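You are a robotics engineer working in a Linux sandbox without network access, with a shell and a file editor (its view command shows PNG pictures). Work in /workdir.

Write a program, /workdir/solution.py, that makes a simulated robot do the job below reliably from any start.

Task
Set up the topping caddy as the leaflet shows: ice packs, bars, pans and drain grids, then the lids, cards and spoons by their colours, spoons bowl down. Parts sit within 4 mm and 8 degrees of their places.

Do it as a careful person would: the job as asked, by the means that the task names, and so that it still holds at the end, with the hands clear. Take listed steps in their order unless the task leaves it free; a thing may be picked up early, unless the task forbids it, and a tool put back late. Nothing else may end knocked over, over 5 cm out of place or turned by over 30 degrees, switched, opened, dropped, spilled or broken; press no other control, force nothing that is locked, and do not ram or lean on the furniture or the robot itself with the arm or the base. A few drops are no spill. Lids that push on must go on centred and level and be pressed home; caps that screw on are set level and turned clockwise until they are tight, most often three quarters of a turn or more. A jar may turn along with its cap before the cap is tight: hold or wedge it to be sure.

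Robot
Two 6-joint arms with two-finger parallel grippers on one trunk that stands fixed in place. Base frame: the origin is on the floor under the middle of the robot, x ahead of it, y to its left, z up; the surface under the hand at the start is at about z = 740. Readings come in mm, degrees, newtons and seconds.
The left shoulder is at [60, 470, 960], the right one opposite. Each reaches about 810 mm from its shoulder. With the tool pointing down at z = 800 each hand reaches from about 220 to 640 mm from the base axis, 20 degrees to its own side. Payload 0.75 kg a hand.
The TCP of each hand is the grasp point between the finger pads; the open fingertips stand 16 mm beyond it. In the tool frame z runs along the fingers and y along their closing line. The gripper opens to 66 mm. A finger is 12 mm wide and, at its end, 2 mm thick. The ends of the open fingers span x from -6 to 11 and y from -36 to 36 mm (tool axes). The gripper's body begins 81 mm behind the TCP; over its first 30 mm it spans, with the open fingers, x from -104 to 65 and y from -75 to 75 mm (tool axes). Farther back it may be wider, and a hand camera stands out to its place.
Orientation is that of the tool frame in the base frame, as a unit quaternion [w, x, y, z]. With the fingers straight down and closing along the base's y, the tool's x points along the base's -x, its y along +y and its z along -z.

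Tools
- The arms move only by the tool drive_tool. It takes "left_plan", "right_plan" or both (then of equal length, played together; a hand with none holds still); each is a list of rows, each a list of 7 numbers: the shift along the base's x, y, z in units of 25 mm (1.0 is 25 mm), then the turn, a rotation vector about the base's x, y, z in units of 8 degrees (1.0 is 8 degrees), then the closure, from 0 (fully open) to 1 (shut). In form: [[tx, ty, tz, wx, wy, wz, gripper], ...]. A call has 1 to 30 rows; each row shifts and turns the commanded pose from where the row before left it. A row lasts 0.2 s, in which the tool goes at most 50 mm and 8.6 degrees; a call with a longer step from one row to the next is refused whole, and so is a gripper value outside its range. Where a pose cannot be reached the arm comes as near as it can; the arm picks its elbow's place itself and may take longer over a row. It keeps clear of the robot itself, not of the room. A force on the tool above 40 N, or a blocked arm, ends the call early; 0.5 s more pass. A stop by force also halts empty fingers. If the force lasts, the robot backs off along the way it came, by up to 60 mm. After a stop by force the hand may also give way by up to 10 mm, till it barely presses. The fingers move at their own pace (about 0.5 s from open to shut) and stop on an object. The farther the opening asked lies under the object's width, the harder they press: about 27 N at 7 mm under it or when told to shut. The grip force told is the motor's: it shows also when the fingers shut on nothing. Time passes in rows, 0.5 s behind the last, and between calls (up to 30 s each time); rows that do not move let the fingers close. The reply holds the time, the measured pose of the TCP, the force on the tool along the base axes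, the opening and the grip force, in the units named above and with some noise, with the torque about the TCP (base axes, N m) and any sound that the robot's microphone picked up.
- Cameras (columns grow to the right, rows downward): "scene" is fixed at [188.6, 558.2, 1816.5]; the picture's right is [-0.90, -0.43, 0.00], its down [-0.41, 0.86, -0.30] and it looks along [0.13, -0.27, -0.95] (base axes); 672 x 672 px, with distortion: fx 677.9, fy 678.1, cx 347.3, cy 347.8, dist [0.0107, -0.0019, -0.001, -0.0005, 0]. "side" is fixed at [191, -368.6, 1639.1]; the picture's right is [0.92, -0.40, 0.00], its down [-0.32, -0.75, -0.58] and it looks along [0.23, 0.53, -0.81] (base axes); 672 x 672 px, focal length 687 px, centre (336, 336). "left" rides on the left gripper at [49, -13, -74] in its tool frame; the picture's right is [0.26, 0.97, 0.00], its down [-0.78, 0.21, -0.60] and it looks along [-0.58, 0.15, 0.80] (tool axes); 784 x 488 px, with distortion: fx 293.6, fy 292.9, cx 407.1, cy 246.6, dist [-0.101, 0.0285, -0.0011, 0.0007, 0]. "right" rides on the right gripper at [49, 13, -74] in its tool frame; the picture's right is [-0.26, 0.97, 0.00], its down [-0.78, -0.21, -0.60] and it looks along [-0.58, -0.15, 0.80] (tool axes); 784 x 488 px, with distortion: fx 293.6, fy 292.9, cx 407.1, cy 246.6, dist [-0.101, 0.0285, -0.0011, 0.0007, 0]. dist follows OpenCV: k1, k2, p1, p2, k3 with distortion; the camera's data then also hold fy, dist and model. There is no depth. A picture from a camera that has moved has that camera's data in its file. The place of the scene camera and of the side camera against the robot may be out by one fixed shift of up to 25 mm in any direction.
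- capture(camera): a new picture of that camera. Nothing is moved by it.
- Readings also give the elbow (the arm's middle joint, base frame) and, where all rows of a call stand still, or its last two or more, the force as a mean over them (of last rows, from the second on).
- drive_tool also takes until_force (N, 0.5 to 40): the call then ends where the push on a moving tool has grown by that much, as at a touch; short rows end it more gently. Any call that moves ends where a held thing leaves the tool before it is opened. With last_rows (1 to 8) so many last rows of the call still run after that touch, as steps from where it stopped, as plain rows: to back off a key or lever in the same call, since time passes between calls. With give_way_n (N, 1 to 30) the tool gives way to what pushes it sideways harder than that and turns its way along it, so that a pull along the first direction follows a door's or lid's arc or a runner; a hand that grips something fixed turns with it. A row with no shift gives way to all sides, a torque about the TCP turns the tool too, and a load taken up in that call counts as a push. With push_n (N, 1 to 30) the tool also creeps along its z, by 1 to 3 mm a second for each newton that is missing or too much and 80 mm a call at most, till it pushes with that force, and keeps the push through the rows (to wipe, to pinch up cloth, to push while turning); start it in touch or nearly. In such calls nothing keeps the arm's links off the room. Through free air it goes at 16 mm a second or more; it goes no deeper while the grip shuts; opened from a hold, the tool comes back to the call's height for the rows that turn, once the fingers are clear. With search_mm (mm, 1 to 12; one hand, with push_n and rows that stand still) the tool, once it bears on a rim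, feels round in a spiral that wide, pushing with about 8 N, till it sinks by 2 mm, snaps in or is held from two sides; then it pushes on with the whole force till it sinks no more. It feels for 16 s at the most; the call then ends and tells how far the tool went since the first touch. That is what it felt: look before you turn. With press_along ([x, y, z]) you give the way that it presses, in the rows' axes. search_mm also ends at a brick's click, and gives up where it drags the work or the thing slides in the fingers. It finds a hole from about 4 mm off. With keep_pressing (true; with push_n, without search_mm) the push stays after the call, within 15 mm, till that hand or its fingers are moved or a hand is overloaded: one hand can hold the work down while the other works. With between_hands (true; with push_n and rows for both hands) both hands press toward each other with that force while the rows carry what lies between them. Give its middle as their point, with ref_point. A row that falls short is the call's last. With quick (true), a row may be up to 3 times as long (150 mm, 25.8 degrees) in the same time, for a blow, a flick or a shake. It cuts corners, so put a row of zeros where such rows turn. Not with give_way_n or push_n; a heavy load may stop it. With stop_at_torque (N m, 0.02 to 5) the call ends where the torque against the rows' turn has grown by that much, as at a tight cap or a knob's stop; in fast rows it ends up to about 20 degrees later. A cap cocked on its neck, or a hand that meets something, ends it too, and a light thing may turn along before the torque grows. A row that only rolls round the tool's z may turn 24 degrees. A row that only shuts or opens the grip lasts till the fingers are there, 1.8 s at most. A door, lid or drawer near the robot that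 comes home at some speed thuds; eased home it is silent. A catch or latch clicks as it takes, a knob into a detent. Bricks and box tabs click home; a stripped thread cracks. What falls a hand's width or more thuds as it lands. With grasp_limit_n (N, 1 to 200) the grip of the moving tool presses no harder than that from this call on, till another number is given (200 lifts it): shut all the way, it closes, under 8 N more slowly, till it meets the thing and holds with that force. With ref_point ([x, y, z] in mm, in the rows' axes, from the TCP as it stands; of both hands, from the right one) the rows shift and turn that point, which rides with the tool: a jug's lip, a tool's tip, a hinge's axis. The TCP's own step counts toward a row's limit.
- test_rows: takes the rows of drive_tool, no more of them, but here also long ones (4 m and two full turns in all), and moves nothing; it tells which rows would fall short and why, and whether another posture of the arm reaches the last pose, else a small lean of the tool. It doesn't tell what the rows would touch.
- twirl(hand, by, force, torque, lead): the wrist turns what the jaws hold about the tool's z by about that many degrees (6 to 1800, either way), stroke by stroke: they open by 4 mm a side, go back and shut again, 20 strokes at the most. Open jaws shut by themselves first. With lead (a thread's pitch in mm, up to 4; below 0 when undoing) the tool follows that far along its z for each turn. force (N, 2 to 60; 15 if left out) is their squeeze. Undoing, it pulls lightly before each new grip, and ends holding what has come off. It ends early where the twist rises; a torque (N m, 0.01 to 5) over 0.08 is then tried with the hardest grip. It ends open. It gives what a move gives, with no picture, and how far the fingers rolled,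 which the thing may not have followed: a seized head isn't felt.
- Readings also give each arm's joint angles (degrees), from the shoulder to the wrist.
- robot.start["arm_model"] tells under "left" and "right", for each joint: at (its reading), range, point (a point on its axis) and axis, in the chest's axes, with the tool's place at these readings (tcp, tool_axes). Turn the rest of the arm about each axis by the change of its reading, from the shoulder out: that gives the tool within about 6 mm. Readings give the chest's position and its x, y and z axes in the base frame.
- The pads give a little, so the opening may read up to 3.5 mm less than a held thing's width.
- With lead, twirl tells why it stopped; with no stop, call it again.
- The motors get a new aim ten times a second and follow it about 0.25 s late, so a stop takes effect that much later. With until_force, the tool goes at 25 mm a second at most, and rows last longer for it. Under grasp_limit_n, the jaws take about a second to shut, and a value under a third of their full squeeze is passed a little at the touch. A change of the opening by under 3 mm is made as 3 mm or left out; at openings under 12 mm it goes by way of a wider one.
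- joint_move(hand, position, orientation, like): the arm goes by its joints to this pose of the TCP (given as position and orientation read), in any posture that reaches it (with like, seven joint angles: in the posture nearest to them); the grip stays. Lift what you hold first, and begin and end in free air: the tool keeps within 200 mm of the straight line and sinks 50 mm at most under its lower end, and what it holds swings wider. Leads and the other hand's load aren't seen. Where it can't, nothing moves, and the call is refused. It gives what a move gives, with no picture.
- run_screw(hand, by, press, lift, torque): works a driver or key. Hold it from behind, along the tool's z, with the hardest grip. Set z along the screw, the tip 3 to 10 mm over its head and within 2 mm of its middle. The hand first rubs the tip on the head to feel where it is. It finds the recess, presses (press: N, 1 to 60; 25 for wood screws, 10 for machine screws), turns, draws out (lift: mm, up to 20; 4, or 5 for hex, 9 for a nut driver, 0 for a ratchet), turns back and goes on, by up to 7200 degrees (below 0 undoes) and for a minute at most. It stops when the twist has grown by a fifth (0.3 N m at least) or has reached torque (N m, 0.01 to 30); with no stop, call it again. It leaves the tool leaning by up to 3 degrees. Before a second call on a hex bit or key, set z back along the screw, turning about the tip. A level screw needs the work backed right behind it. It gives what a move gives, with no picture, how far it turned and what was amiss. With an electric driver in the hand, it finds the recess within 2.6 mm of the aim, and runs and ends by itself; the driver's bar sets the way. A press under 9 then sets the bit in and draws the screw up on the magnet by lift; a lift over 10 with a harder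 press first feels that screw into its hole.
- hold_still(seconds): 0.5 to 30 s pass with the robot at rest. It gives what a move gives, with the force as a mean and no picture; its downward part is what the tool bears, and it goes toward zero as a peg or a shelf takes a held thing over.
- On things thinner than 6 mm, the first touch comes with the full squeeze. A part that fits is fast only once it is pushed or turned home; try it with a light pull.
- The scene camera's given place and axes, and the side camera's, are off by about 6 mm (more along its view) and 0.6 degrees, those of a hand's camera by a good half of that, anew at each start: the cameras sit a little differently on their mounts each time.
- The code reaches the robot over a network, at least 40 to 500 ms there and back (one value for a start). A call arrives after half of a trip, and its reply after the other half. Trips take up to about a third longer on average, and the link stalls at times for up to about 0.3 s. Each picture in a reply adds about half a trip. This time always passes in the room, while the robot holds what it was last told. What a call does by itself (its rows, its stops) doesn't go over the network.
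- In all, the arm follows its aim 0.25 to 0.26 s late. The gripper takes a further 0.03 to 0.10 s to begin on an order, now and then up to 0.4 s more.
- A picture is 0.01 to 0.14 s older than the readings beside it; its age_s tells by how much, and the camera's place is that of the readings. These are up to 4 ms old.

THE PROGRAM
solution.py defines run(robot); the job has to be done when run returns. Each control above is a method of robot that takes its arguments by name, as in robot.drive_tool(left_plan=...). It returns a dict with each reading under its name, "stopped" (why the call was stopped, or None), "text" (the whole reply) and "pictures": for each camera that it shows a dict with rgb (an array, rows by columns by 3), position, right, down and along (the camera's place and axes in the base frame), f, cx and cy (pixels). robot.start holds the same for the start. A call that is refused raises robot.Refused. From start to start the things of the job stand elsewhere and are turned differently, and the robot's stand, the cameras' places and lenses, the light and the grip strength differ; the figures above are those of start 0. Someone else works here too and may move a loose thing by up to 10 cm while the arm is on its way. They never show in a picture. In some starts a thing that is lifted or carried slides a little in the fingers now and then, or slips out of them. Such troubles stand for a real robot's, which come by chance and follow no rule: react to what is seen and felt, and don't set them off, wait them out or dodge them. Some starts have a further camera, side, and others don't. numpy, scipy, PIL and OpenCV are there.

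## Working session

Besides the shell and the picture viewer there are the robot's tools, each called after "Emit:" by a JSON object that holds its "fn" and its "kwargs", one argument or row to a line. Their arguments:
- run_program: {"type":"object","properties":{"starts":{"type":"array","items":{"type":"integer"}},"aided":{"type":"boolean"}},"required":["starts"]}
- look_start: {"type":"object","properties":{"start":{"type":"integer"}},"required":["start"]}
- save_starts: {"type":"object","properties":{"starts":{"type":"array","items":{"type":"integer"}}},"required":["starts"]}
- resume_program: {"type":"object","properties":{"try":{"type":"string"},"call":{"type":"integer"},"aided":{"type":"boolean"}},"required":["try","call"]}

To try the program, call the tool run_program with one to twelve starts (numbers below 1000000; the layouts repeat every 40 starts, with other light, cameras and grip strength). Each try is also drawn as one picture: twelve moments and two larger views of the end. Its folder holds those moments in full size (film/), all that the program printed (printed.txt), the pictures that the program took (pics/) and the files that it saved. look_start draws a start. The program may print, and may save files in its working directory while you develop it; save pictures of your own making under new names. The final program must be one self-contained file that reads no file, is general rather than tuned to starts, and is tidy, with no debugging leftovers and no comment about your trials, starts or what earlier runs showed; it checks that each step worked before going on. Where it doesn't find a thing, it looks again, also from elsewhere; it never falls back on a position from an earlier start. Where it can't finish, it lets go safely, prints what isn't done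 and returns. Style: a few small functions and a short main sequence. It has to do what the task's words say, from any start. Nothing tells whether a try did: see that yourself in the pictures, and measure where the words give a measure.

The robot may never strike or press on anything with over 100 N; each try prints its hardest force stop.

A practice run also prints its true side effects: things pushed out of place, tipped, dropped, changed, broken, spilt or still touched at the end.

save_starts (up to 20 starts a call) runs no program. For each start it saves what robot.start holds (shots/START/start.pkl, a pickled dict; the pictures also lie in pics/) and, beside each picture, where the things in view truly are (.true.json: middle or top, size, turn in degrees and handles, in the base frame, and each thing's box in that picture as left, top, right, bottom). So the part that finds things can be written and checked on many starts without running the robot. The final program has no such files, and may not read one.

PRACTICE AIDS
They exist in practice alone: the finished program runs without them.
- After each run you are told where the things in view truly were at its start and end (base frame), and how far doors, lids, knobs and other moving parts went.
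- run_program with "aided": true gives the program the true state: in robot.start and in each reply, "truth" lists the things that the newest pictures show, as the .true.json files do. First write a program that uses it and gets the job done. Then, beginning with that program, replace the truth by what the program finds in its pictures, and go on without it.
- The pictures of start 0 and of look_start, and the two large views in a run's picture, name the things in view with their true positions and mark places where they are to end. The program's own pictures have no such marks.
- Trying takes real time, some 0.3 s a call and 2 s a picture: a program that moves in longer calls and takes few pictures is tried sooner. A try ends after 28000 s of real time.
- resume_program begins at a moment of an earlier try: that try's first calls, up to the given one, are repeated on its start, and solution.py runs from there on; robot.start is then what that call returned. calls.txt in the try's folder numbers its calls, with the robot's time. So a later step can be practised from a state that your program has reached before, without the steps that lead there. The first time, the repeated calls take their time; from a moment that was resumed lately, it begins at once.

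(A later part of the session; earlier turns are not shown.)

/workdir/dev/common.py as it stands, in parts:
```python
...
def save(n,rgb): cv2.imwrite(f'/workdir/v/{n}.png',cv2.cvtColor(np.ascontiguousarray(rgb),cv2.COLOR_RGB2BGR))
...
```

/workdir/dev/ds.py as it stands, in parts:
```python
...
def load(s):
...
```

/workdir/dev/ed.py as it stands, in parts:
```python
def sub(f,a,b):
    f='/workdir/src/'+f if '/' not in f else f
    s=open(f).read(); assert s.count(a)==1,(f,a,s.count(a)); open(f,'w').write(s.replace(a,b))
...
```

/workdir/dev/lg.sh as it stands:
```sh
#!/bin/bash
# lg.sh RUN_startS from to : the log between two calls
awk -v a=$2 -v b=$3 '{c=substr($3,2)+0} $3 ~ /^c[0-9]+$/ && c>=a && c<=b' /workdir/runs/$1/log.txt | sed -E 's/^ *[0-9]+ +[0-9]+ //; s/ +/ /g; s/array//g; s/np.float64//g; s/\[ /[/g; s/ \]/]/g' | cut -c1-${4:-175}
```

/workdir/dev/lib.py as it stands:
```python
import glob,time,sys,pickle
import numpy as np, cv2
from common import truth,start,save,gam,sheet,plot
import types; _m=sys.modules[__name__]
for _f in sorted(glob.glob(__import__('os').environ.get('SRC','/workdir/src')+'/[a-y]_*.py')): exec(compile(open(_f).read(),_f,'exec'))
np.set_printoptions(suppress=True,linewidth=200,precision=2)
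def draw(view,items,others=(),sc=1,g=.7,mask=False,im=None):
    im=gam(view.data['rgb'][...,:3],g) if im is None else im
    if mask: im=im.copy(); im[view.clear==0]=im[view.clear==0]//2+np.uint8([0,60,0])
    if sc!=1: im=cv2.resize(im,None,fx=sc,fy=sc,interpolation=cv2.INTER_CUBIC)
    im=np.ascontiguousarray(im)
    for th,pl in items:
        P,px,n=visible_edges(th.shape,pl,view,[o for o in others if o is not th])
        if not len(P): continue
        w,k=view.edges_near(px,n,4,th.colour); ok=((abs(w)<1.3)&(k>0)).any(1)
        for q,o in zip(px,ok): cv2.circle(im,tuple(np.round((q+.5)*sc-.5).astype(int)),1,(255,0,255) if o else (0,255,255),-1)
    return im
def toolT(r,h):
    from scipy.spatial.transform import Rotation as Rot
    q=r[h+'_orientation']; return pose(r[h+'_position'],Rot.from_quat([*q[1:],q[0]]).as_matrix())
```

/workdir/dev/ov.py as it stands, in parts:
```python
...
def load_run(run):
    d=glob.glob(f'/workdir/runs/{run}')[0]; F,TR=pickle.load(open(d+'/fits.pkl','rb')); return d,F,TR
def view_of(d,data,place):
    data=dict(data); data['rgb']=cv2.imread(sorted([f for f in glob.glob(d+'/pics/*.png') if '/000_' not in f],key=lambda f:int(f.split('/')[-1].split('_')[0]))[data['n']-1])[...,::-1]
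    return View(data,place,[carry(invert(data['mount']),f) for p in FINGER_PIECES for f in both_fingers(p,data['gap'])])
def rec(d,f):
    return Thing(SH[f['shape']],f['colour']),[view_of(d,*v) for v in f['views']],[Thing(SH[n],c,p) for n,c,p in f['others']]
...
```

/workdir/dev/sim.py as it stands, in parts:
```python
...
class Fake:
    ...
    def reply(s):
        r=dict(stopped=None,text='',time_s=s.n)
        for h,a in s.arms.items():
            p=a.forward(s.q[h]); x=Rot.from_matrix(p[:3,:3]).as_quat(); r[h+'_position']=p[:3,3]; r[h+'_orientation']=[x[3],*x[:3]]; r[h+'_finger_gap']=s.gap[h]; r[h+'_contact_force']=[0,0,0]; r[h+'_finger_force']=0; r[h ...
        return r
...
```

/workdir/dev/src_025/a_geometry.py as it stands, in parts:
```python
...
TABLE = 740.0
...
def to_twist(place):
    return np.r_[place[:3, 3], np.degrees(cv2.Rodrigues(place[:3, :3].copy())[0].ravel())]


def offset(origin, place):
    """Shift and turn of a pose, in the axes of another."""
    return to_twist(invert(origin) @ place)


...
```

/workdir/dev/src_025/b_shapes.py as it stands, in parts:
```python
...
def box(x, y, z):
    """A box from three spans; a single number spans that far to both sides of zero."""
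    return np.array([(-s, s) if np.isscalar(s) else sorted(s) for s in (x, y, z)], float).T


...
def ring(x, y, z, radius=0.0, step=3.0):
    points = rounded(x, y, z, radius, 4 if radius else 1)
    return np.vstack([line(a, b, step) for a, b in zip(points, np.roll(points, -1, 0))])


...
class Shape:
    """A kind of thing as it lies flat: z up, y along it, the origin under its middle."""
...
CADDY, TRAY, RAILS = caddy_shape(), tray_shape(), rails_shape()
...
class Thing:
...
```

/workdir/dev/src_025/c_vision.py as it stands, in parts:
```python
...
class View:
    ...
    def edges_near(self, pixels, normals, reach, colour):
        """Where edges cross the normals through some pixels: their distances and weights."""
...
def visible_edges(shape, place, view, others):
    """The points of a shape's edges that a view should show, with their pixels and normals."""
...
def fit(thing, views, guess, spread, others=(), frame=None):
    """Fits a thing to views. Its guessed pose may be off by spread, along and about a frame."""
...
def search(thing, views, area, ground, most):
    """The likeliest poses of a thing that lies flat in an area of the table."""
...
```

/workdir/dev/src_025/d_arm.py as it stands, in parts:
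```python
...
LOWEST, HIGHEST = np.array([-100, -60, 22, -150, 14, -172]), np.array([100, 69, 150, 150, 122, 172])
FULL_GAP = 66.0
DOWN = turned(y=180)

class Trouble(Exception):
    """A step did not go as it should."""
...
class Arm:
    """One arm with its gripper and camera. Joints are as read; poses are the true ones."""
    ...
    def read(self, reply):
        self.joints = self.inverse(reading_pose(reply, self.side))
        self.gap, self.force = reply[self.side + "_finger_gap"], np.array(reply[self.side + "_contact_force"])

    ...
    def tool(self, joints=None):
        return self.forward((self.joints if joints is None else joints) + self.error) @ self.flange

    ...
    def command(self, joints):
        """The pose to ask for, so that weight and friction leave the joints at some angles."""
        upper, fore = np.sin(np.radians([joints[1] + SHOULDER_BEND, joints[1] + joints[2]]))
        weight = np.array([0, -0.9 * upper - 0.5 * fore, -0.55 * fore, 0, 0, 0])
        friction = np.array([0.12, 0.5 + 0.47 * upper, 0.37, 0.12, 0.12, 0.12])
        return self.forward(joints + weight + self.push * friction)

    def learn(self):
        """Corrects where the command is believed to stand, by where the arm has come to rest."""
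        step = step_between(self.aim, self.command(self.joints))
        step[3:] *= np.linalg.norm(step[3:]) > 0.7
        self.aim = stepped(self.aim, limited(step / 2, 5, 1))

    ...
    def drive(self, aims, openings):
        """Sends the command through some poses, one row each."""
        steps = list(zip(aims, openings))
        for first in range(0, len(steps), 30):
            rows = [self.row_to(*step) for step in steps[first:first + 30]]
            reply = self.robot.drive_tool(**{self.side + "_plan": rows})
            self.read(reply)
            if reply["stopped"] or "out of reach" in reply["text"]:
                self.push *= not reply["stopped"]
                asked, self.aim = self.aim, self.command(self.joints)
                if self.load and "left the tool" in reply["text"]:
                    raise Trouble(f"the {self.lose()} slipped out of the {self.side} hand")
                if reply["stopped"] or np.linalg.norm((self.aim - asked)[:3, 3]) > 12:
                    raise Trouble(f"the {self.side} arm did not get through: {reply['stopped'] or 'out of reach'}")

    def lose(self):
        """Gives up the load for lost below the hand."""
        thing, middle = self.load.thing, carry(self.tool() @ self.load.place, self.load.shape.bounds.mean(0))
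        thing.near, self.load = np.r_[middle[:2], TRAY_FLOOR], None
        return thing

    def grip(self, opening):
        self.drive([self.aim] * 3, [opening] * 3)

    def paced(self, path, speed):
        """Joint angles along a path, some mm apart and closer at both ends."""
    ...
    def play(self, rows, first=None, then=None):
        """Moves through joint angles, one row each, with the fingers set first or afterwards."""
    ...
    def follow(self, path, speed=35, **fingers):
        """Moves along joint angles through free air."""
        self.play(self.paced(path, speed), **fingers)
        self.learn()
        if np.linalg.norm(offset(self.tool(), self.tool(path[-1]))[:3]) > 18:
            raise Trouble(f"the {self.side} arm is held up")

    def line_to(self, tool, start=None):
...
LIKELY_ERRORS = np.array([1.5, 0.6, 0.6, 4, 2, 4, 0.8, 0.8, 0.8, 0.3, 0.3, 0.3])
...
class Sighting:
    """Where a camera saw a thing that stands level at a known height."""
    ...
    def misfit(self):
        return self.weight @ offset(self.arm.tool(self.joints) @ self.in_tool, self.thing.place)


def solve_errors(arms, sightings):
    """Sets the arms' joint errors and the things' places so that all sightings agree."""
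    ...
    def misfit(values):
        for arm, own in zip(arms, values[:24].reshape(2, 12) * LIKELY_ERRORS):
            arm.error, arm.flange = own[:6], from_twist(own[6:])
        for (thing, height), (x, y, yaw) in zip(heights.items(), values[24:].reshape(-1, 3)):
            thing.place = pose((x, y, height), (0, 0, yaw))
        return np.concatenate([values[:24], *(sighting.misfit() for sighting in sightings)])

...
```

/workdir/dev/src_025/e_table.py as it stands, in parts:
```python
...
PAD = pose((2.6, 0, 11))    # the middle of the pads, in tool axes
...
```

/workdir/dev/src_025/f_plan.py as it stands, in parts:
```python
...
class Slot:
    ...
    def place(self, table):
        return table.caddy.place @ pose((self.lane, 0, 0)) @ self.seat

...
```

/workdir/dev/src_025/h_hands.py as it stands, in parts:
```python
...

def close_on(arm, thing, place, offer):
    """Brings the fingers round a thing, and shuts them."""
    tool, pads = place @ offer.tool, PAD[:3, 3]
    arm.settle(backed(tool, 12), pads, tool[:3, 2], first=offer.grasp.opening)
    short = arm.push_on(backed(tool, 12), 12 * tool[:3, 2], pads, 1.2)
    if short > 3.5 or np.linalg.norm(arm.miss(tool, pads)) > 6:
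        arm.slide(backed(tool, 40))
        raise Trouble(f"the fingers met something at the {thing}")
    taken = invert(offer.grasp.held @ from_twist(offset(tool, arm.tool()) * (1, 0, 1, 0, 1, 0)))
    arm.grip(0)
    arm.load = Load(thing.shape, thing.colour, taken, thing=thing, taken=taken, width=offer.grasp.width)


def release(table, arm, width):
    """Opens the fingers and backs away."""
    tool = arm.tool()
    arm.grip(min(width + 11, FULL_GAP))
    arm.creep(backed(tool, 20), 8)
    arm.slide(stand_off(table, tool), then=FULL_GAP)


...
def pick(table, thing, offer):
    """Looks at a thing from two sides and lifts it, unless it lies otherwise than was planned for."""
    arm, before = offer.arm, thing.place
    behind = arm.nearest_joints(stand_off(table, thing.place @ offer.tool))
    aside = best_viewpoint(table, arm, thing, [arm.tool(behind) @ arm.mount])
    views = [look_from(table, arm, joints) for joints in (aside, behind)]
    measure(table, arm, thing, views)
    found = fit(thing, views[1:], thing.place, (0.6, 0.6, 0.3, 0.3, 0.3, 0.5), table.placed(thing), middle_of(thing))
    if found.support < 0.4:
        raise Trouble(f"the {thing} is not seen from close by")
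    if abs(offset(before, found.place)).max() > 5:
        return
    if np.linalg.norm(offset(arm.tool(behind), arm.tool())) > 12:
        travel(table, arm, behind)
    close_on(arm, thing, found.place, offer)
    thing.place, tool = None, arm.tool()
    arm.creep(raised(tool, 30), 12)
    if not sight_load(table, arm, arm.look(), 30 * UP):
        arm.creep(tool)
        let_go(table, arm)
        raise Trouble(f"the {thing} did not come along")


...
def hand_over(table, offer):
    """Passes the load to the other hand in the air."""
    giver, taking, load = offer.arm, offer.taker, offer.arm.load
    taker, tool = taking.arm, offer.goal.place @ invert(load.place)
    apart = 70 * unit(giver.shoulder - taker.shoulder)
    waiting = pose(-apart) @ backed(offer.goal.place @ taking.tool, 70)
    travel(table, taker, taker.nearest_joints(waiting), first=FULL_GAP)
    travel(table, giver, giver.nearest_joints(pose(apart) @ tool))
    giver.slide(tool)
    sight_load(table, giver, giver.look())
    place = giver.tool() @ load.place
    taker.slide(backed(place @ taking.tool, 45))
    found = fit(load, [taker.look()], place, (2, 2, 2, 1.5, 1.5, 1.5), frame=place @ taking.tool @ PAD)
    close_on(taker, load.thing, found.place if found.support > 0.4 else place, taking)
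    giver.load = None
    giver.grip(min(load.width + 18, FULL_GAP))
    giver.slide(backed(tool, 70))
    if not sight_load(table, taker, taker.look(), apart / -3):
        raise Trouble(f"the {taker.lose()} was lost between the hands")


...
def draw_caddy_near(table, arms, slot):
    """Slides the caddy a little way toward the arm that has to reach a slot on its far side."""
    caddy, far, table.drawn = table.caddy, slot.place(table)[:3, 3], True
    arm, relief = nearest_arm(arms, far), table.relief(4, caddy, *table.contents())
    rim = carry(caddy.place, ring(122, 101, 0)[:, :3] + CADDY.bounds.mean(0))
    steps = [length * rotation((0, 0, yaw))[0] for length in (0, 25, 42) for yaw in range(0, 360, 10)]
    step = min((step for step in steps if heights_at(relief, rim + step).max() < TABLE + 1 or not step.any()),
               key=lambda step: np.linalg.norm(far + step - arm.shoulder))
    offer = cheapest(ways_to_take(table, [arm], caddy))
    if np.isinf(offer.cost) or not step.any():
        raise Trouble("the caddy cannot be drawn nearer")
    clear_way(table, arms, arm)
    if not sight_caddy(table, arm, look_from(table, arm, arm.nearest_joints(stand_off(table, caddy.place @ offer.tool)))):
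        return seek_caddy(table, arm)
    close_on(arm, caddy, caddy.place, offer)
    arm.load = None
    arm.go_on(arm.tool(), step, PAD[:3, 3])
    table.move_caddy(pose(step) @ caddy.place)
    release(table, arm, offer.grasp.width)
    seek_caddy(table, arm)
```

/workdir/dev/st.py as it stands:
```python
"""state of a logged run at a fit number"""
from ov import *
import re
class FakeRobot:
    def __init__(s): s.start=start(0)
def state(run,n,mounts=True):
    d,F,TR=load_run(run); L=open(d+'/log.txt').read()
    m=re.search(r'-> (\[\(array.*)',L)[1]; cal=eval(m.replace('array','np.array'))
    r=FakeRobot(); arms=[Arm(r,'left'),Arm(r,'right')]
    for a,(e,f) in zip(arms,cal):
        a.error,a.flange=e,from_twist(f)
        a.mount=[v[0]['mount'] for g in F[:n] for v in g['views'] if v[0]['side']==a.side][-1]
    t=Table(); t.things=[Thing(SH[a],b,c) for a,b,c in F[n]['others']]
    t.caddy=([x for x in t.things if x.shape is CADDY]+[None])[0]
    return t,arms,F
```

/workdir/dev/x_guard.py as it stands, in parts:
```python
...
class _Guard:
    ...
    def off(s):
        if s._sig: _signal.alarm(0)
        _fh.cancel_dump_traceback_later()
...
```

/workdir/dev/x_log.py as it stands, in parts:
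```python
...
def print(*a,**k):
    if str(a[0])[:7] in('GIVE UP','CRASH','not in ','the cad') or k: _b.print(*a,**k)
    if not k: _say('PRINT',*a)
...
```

```bash
cd /workdir; dev/lg.sh 025_start6 1042 1070 170 | grep -vE "likeliest|LIKELY|plan $" | sed -E 's/ q \[[^]]*\]//' | head -60; cat dev/pc.py
```

```text
c1042 fit#1448 green card pic [1042] sup 0.03 n 102 [-1.5 -0.2 0. -0. 0. -0.1]
c1042 fit#1449 green card pic [1042] sup 0.98 n 60 [19.1 -4.9 -7.9 6.6 -2. -8.]
c1042 fit#1450 green card pic [1042] sup 0.00 n 0 [0. 0. 0. 0. 0. 0.]
c1042 -> ('PLAN', 'hand over', 'right', (17.7), ([347.5, -127.9, 822.4, 21. , -45. , -123.6]), 'hold', ([0. , 13.8, 11.4, 69.3, -69.3, 69.3]))
c1042 pick 
c1043 R follow [331.8 -114.9 802.7] d 85 miss [-1.9 -1.3 -2.6] [-0.4 0.3 -0.2] gap 65.9 F [-1 -3 2]
c1045 R follow [401.2 -100.8 817.] d 74 miss [0.1 0.1 -0.3] [-0. -0.3 0.1] gap 65.9 F [0 0 1]
c1046 fit#1451 green card pic [1044, 1046] sup 0.97 n 98 [-0.7 -2.7 1.4 -2.5 -0.5 -2.2]
c1046 fit#1452 green card pic [1044, 1046] sup 0.96 n 75 [-0.9 -2.5 1. -3.8 -0.5 -2.3]
c1046 fit#1453 green card pic [1044, 1046] sup 0.97 n 95 [-0.7 -2.7 1.4 -2.7 -0.5 -2.2]
c1046 fit#1454 green card pic [1046] sup 0.96 n 52 [-0.1 0.1 -0.1 0. -0. -0.]
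c1046 close_on 
c1047 R settle [399.5 -99.7 781.5] d 35 miss [-0.1 0. -0.6] [-0. -0.1 0.3] gap 60.8 F [1 0 1]
c1048 R go_on 6 miss [0.1 -0.1 -0.5] [-0.1 0. 0.3] F [-2 0 1]
c1049 R go_on 5 miss [-0.9 0.3 0.2] [0. -0.2 0.5] F [1 0 0]
c1050 R go_on 12 miss [-0.5 0.1 1.1] [-0.1 -0.2 0.3] F [2 0 6]
c1051 R grip 0 gap 53.3 force 33.2 moved [-0.6 -1. 0.2 -0. -0.2 1.6]
c1052 R creep [394.4 -97.5 790.2] d 30 miss [-0.3 -1.6 -4.] [-0.9 0.2 -0.4] gap 52.9 F [2 1 -6]
c1053 fit#1455 green card pic [1053] sup 0.76 n 132 [-2.4 0.6 0.4 -0.8 -1.4 0.7]
c1053 fit#1456 green card pic [1053] sup 0.99 n 136 [-3.1 1.9 0.9 -1. 4.6 0.8]
c1053 -> ('PLAN', 'hand over', 'right', (8.4), ([348. , -125.9, 818.8, 18.3, -40.5, -126.1]), 'hold', ([1.8, 15.7, 14.8, 73.6, -71.5, 67.3]))
c1053 hand_over 
c1054 L follow [285.5 -32.3 906.2] d 559 miss [-1. 1.7 0.5] [0.4 0.2 -0.3] gap 65.9 F [-1 6 0]
c1055 TEXT heard: thud
c1056 R follow [350. -200. 840.] d 124 miss [0.6 1. -1.8] [0.1 -0.1 -0.] gap 0.0 F [0 0 0]
c1057 R follow [350. -130. 840.] d 69 miss [0.6 -0.8 0.6] [0.1 -0.2 0.1] gap 0.0 F [-2 -2 1]
c1058 fit#1457 green card pic [1058] sup 0.00 n 98 [0. -0. 0. 0. 0. 0.]
c1058 fit#1458 green card pic [1058] sup 0.00 n 98 [0. -0. 0. 0. 0. 0.]
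c1058 fit#1459 green card pic [1058] sup 0.00 n 77 [0. -0. -0. 0. 0. 0.]
c1058 fit#1460 green card pic [1058] sup 0.00 n 84 [0. 0. -0. 0. 0. 0.]
c1058 fit#1461 green card pic [1058] sup 0.00 n 90 [-0. -0. -0. 0. 0. 0.]
c1058 fit#1462 green card pic [1058] sup 0.00 n 94 [0. 0. 0. 0. 0. 0.]
c1058 fit#1463 green card pic [1058] sup 0.00 n 98 [0. -0. 0. 0. 0. 0.]
c1058 fit#1464 green card pic [1058] sup 0.00 n 99 [0. -0. 0. 0. 0. 0.]
c1058 fit#1465 green card pic [1058] sup 0.00 n 99 [0. -0. 0. 0. 0. 0.]
c1058 fit#1466 green card pic [1058] sup 0.00 n 96 [0. -0. 0. 0. 0. 0.]
c1058 fit#1467 green card pic [1058] sup 0.00 n 90 [-0. -0. -0. 0. 0. 0.]
c1059 L follow [300.6 -107. 887.6] d 80 miss [-1.4 0.1 -1.7] [0.5 0.2 -0.] gap 65.9 F [-2 8 1]
c1060 fit#1468 green card pic [1060] sup 0.00 n 68 [0. 0. 0. 0. 0. 0.]
c1060 close_on 
c1061 L settle [315.2 -111.2 868.3] d 24 miss [-1.3 -0.6 0.1] [0.2 0.1 -0.4] gap 13.7 F [-2 4 1]
c1062 L go_on 5 miss [-0.6 1. -0.3] [0.3 0.1 -0.3] F [-2 7 1]
c1063 L go_on 4 miss [0.2 1.1 -0.5] [0.3 0.2 -0.2] F [-2 6 1]
c1064 L go_on 12 miss [-0. 0.4 0.8] [0.2 0. -0.3] F [-4 8 2]
c1065 L grip 0 gap 0.0 force 26.6 moved [-0.6 0.6 1.1 0.2 -0.2 0.1]
c1066 R grip 66.0 gap 65.9 force 0.0 moved [-0.4 1. 0.1 0.2 0.1 0.4]
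c1067 R follow [391.1 -164.5 885.] d 69 miss [0.6 0.2 1.6] [-0.1 -0.4 -0.2] gap 65.9 F [0 0 -2]
c1068 fit#1469 green card pic [1068] sup 0.00 n 32 [-0. 0. 0. 0. 0. 0.]
c1068 fit#1470 green card pic [1068] sup 0.00 n 32 [-0. 0. 0. 0. 0. 0.]
c1068 fit#1471 green card pic [1068] sup 0.00 n 24 [-0. 0. -0. 0. 0. 0.]
c1068 fit#1472 green card pic [1068] sup 0.00 n 31 [0. 0. -0. 0. 0. 0.]
c1068 fit#1473 green card pic [1068] sup 0.00 n 34 [-0. 0. 0. 0. 0. 0.]
c1068 fit#1474 green card pic [1068] sup 0.00 n 33 [0. 0. 0. 0. 0. 0.]
c1068 fit#1475 green card pic [1068] sup 0.00 n 32 [-0. 0. 0. 0. 0. 0.]
c1068 fit#1476 green card pic [1068] sup 0.00 n 38 [0. 0. 0. 0. 0. 0.]
c1068 fit#1477 green card pic [1068] sup 0.00 n 49 [-0. 0. 0. 0. 0. 0.]
c1068 fit#1478 green card pic [1068] sup 0.00 n 59 [0. 0. 0. 0. 0. 0.]
c1068 fit#1479 green card pic [1068] sup 0.00 n 61 [-0. 0. 0. 0. 0. 0.]
c1069 L follow [329.2 -91.7 852.6] d 23 miss [-0.9 0.9 -0.7] [0.5 0.4 -0.3] gap 0.0 F [2 -8 -2]
c1070 fit#1480 green card pic [1070] sup 0.00 n 32 [-0. 0. 0. 0. 0. 0.]
"""pc.py RUN call... : pictures taken at some calls"""
import sys,glob,cv2,numpy as np
d=glob.glob(f'/workdir/runs/{sys.argv[1]}')[0]; calls=[int(l.split()[0]) for l in open(d+'/calls.txt') if 'capture' in l]
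fs=dict(zip(calls,sorted([f for f in glob.glob(d+'/pics/*.png') if '/000_' not in f],key=lambda f:int(f.split('/')[-1].split('_')[0]))))
ims=[]
for a in sys.argv[2:]:
    k=min(fs,key=lambda k:abs(k-int(a))); im=cv2.resize(cv2.imread(fs[k]),(784,488)); cv2.putText(im,str(k),(4,22),0,.8,(0,255,255),2); ims.append(im)
n=min(len(ims),2) if len(ims)<5 else 3; ims+=[ims[0]*0]*(-len(ims)%n); im=np.vstack([np.hstack(ims[i:i+n]) for i in range(0,len(ims),n)])
f={1:1,2:.8,3:.6}[n]; cv2.imwrite('/workdir/v/a.png',cv2.resize(im,None,fx=f,fy=f,interpolation=cv2.INTER_AREA))
```

```bash
cd /workdir; cat > dev/t.py <<'E'
import re,glob,collections,numpy as np
G=collections.defaultdict(list)
for f in sorted(glob.glob('/workdir/runs/02[2-5]_start*/log.txt')):
    cur=None; held={}
    for l in open(f):
        m=re.search(r'FILL (.*) -?[\d.]+$',l)
        if m: cur=m[1].split()[-1]
        m=re.search(r'([LR]) grip (\S+) gap ([\d.]+)',l)
        if m:
            held[m[1]]=cur if m[2]=='0' else None
            if m[2]=='0': G[cur,'close'].append(float(m[3]))
        if 'DROP' in l: held={}
        m=re.search(r' ([LR]) (follow|creep|settle) .* gap ([\d.]+)',l)
        if m and held.get(m[1]): G[cur,'carry'].append(float(m[3]))
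for k in sorted(G,key=str):
    c=collections.Counter(np.round(np.array(G[k])*2.5)/2.5); print(k,' '.join('%.1f:%d'%x for x in sorted(c.items()))[:260])
E
python dev/t.py
```

```text
('bar', 'carry') 0.0:2 10.8:372 11.2:125 22.8:1 23.2:2 66.0:101
('bar', 'close') 10.8:39 11.2:38
('card', 'carry') 0.0:5 1.6:81 2.0:159 2.4:8 14.0:1 48.8:3 52.8:1 66.0:18
('card', 'close') 0.0:1 1.6:7 2.0:13 2.4:4 34.8:1 48.8:1 53.2:1
('grid', 'carry') 4.0:163
('grid', 'close') 4.0:32 4.4:2 34.8:1
('lid', 'carry') 0.0:3 10.8:264 11.2:173 22.4:1 22.8:1 23.2:1 65.6:18 66.0:2
('lid', 'close') 10.8:20 11.2:29
('pack', 'carry') 49.2:55 49.6:38 50.4:1
('pack', 'close') 49.2:18 49.6:12 50.4:1
('pan', 'carry') 0.0:4 2.0:10 2.4:166 3.2:1 13.6:2 14.0:1 65.6:9 66.0:388
('pan', 'close') 0.0:1 2.0:2 2.4:44 3.6:1
('spoon', 'carry') 0.0:8 4.8:163 5.2:6 6.0:1 6.4:1 6.8:1 10.8:125 11.2:72 12.0:5
('spoon', 'close') 4.8:8 5.2:1 5.6:1 10.8:21 11.2:16 12.0:1
(None, 'close') 4.8:7 10.8:14 11.2:9
```

```bash
cd /workdir/dev; cat ed.py; cat > e1.py <<'E'
from ed import *
sub('d_arm','''            self.read(reply)
            if reply["stopped"] or "out of reach" in reply["text"]:
                self.push *= not reply["stopped"]
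                asked, self.aim = self.aim, self.command(self.joints)
                if self.load and "left the tool" in reply["text"]:
                    raise Trouble(f"the {self.lose()} slipped out of the {self.side} hand")
                if reply["stopped"] or np.linalg.norm((self.aim - asked)[:3, 3]) > 12:
                    raise Trouble(f"the {self.side} arm did not get through: {reply['stopped'] or 'out of reach'}")
''','''            self.read(reply)
            asked = self.aim
            if reply["stopped"] or "out of reach" in reply["text"]:
                self.push *= not reply["stopped"]
                self.aim = self.command(self.joints)
            if self.load and (self.gap < SHUT or "left the tool" in reply["text"]):
                raise Trouble(f"the {self.lose()} slipped out of the {self.side} hand")
            if reply["stopped"] or np.linalg.norm((self.aim - asked)[:3, 3]) > 12:
                raise Trouble(f"the {self.side} arm did not get through: {reply['stopped'] or 'out of reach'}")
''')
sub('d_arm','FULL_GAP = 66.0\n','FULL_GAP, SHUT = 66.0, 0.8\n')
sub('d_arm','''        """Moves along joint angles through free air."""
        self.play(self.paced(path, speed), **fingers)
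        self.learn()
        if np.linalg.norm(offset(self.tool(), self.tool(path[-1]))[:3]) > 18:
            raise Trouble(f"the {self.side} arm is held up")
''','''        """Moves along joint angles through free air. Held up near their end, it backs off."""
        rows = self.paced(path, speed)
        self.play(rows, **fingers)
        if np.linalg.norm(offset(self.tool(), self.tool(path[-1]))[:3]) > 18:
            self.play(rows[:-6:-1])
            self.aim = self.command(self.joints)
            raise Trouble(f"the {self.side} arm is held up")
        self.learn()
''')
sub('h_hands','''    arm.grip(0)
    arm.load =''','''    arm.grip(0)
    if arm.gap < SHUT or abs(arm.gap + 0.7 - offer.grasp.width) > 2.5:
        release(table, arm, offer.grasp.width)
        raise Trouble(f"the fingers did not get a good hold of the {thing}")
    arm.load =''')
sub('h_hands','def close_on(arm, thing, place, offer):\n    """Brings the fingers round a thing, and shuts them."""\n    tool, pads = place @ offer.tool, PAD[:3, 3]',
 'def close_on(table, thing, place, offer):\n    """Brings the fingers round a thing, and shuts them."""\n    arm, tool, pads = offer.arm, place @ offer.tool, PAD[:3, 3]')
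sub('h_hands','close_on(arm, thing, found.place, offer)','close_on(table, thing, found.place, offer)')
sub('h_hands','close_on(taker, load.thing,','close_on(table, load.thing,')
sub('h_hands','close_on(arm, caddy, caddy.place, offer)','close_on(table, caddy, caddy.place, offer)')
E
python e1.py
```

```text
def sub(f,a,b):
    f='/workdir/src/'+f if '/' not in f else f
    s=open(f).read(); assert s.count(a)==1,(f,a,s.count(a)); open(f,'w').write(s.replace(a,b))
def between(f,a,b,new):
    f='/workdir/src/'+f if '/' not in f else f
    s=open(f).read(); i=s.index(a); j=s.index(b,i+1) if b else len(s); open(f,'w').write(s[:i]+new+s[j:])Traceback (most recent call last):
  File "/workdir/dev/e1.py", line 2, in <module>
    sub('d_arm','''            self.read(reply)
    ~~~^^^^^^^^^^^^^^^^^^^^^^^^^^^^^^^^^^^^^^^^
                if reply["stopped"] or "out of reach" in reply["text"]:
                ^^^^^^^^^^^^^^^^^^^^^^^^^^^^^^^^^^^^^^^^^^^^^^^^^^^^^^^
    ...<14 lines>...
                    raise Trouble(f"the {self.side} arm did not get through: {reply['stopped'] or 'out of reach'}")
                    ^^^^^^^^^^^^^^^^^^^^^^^^^^^^^^^^^^^^^^^^^^^^^^^^^^^^^^^^^^^^^^^^^^^^^^^^^^^^^^^^^^^^^^^^^^^^^^^
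    ''')
    ^^^^
  File "/workdir/dev/ed.py", line 3, in sub
    s=open(f).read(); assert s.count(a)==1,(f,a,s.count(a)); open(f,'w').write(s.replace(a,b))
      ~~~~^^^
FileNotFoundError: [Errno 2] No such file or directory: '/workdir/src/d_arm'
```

```bash
cd /workdir/dev; sed -i "s#f='/workdir/src/'+f if '/' not in f else f#f='/workdir/src/'+f.replace('.py','')+'.py' if '/' not in f else f#" ed.py; python e1.py; cat > t.py <<'E'
"""misfits of calibrations in logged runs"""
from st import *
for run in ['025_start8','025_start1','025_start2','025_start7','025_start0','025_start5','025_start19','025_start6']:
    d,F,TR=load_run(run); r=FakeRobot(); arms=[Arm(r,'left'),Arm(r,'right')]; by={}
    for f in F[:70]:
        if f['shape']=='caddy' and f['support']>0.72 and f['views'][0][0]['call']<26:
            k=f['views'][0][0]['call']
            if k not in by or by[k]['support']<f['support']: by[k]=f
    c=Thing(CADDY); S=[]
    for k,f in sorted(by.items()):
        data=f['views'][0][0]; a=arms[data['side']=='right']; a.mount=data['mount']; v=view_of(d,*f['views'][0]); v.joints=data['joints']
        g=fit(c,[v],f['place'],(1,1,1,.5,.5,.5)); S.append(Sighting(a,v,c,TABLE,g))
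        if c.place is None: c.place=g.place
        solve_errors(arms,S)
    print(run,np.array([np.linalg.norm(s.misfit()) for s in S]).round(1),[abs(np.r_[a.error,to_twist(a.flange)]/LIKELY_ERRORS).max().round(1) for a in arms])
E
python t.py
```

```text
025_start8 [239.1 231.4   4.   11.7  23.8   1.1   0.7   0.7   1.6] [np.float64(17.6), np.float64(2.0)]
025_start1 [2.2 0.8 0.6 1.5 0.7 1.7 2.5 2.  1.8] [np.float64(2.0), np.float64(1.7)]
025_start2 [1.2 1.3 0.7 1.5 1.  1.4 1.1 1.1 0.8] [np.float64(2.3), np.float64(1.6)]
025_start7 [2.3 1.  1.4 1.1 0.8 1.3 1.9 2.3 1.5] [np.float64(2.4), np.float64(2.1)]
025_start0 [1.  1.4 1.7 1.9 1.  1.4 1.3 1.2 1. ] [np.float64(1.2), np.float64(1.0)]
025_start5 [1.8 2.6 1.6 1.5 0.9 1.1 1.2 1.1 1.4] [np.float64(1.6), np.float64(2.8)]
025_start19 [1.7 2.1 1.4 2.  1.4 0.8 0.5 2.4 2.3] [np.float64(1.0), np.float64(1.1)]
025_start6 [2.5 4.6 0.8 1.7 1.3 1.7 1.7 1.8 1. ] [np.float64(3.9), np.float64(1.0)]
```

```bash
cd /workdir/dev; grep -hE "^      (caddy|tray)" ../runs/02[345]_start*/log.txt | tr -d '[]' | awk '$1=="caddy"{x=$2;y=$3} $1=="tray"{printf "(%d,%d) ", $2-x, $3-y}'; echo; cat > t.py <<'E'
from ov import *
C=pickle.load(open('cases.pkl','rb')); ims=[]
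c=C[10]; th,vs,ot=rec(c['d'],c['f'])
for k in (2,3):
    v=vs[k]; im=draw(v,[(o,o.place) for o in ot if o.shape in(TRAY,RAILS)],ot,sc=2,g=.9); ims.append(im[:600,200:1400])
save('a',np.vstack(ims))
E
python t.py
```

```text
(30,317) (29,-312) (-20,306) (-8,-324) (4,310) (-10,-316) (39,289) (35,-313) (-10,291) (-12,-322) (46,285) (52,-336) (9,296) (11,-307) (32,316) (24,-297) (22,309) (28,-301) (30,317) (28,-312) (-8,311) (-4,-332) (5,295) (11,-308) (36,289) (35,-313) (-10,291) (-12,-323) (46,285) (52,-336) (-36,295) (-19,-302) (-36,311) (-42,-310) 
```

View /workdir/v/a.png

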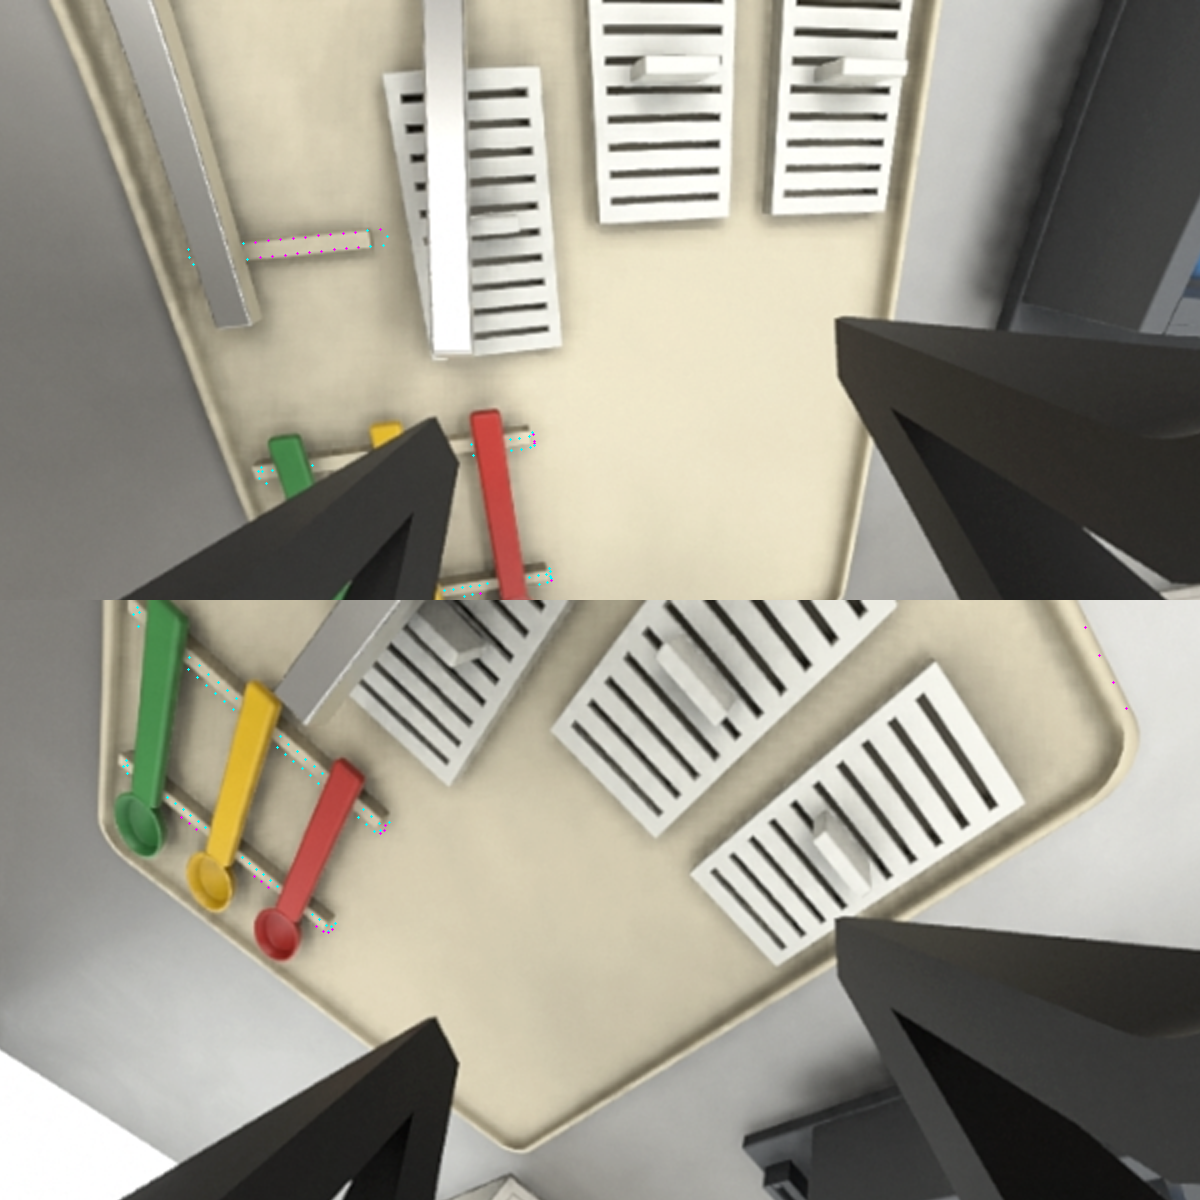

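```bash
cd /workdir/dev; cat > t.py <<'E'
from ov import *
C=pickle.load(open('cases.pkl','rb')); 
S=np.zeros((17,29)); N=0
for i in (10,4,22,12):
    c=C[i]; th,vs,ot=rec(c['d'],c['f']); tr=min((o for o in ot if o.shape is TRAY),key=lambda o:np.linalg.norm(o.place[:3,3]-vs[0].place[:3,3]))
    sh=Shape('t',[box(1,1,(-9,-8))],ring(140,165,9,15,8)); r=fit(Thing(sh),vs,tr.place,(3,3,1,.3,.3,1),[o for o in ot if o is not tr]); print(r.support,r.count,offset(tr.place,r.place))
    for a,z in enumerate(range(0,17)):
        for b,d in enumerate(np.arange(-10,4.1,.5)):
            sh=Shape('t',[box(1,1,(-9,-8))],ring(140+d,165+d,z,15+d,8)); t=n=0
            for v in vs:
                P,px,nn=visible_edges(sh,r.place,v,[])
                if len(P): w,k=v.edges_near(px,nn,4,None); t+=((abs(w)<.7)*k).max(1).sum(); n+=len(P)
            S[a,b]+=t/n/4
np.set_printoptions(linewidth=200); print('  ',np.arange(-10,4.1,1).astype(int))
for z in range(16,-1,-1): print('%2d'%z,(S[z]*100).astype(int))
E
timeout 300 python t.py
```

```text
0.9813780260707635 537 [-1.63  1.58  1.88  0.07  0.01 -0.07]
0.9575289575289575 518 [-2.04  1.29  0.98  0.18 -0.25  0.04]
0.950354609929078 564 [-4.83  3.92  0.79  0.25 -0.26  0.12]
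0.8265060240963855 415 [ 0.23  1.58  1.62  0.    0.12 -0.01]
   [-10  -9  -8  -7  -6  -5  -4  -3  -2  -1   0   1   2   3   4]
16 [18 19 18 20 20 20 22 22 22 26 26 24 20 14 14 17 17 16 13 11  8  6  7  7  5  4  3  3  2]
15 [18 19 18 18 22 23 23 22 21 21 26 31 29 23 15 15 17 17 16 14 11  9  8  7  4  4  2  2  2]
14 [16 19 19 18 19 23 25 27 23 21 20 25 33 30 25 18 19 21 18 16 14 12 11  8  6  4  2  2  1]
13 [12 14 17 18 19 19 23 27 28 26 24 22 26 29 28 24 21 22 23 20 18 16 16 12  7  5  2  2  2]
12 [10 11 12 15 16 18 18 20 27 29 28 30 29 27 28 27 26 22 23 20 20 22 20 20 13  7  3  1  2]
11 [ 9 10 11 11 13 14 15 15 17 24 26 31 32 31 31 33 32 26 21 17 16 21 26 28 22 15  7  2  2]
10 [13 12 11 11 12 13 14 12 13 16 21 24 25 25 30 39 44 40 30 17 10 14 21 27 31 24 16  8  5]
 9 [17 17 14 13 13 13 15 14 12 12 18 20 17 15 18 23 43 53 51 33 18 10 11 21 27 28 22 16 10]
 8 [14 18 19 18 16 15 15 16 14 13 14 20 19 12  7  9 20 40 50 51 38 27 16 16 21 22 23 20 16]
 7 [11 13 18 21 20 19 18 17 18 17 16 17 18 16 10  6  9 18 29 39 43 42 31 27 27 23 18 21 18]
 6 [ 8 10 10 15 19 22 21 21 22 22 20 20 18 15 12  9 11 13 16 22 29 32 35 37 33 31 27 23 20]
 5 [ 6  7  7  8 12 16 20 21 22 25 27 28 23 17 14  9 11 14 15 17 19 23 22 27 34 33 31 29 24]
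 4 [ 4  6  7  7  7  9 12 16 18 22 26 32 32 25 20 16 12 11 14 16 19 18 19 17 25 27 26 27 28]
 3 [ 3  5  6  7  5  5  8 11 13 15 19 28 32 29 27 24 21 16 13 13 17 16 20 19 18 21 22 23 23]
 2 [ 3  4  6  7  6  5  6  7 10 12 13 19 25 27 27 27 27 24 21 18 15 17 15 21 20 18 18 18 22]
 1 [ 5  5  5  6  7  6  5  5  7  9 11 16 19 19 22 24 24 26 26 23 20 18 18 18 23 21 15 16 18]
 0 [ 4  5  6  7  7  6  5  6  6  7 10 13 17 16 16 20 21 23 24 24 21 20 20 21 23 25 21 15 12]
```

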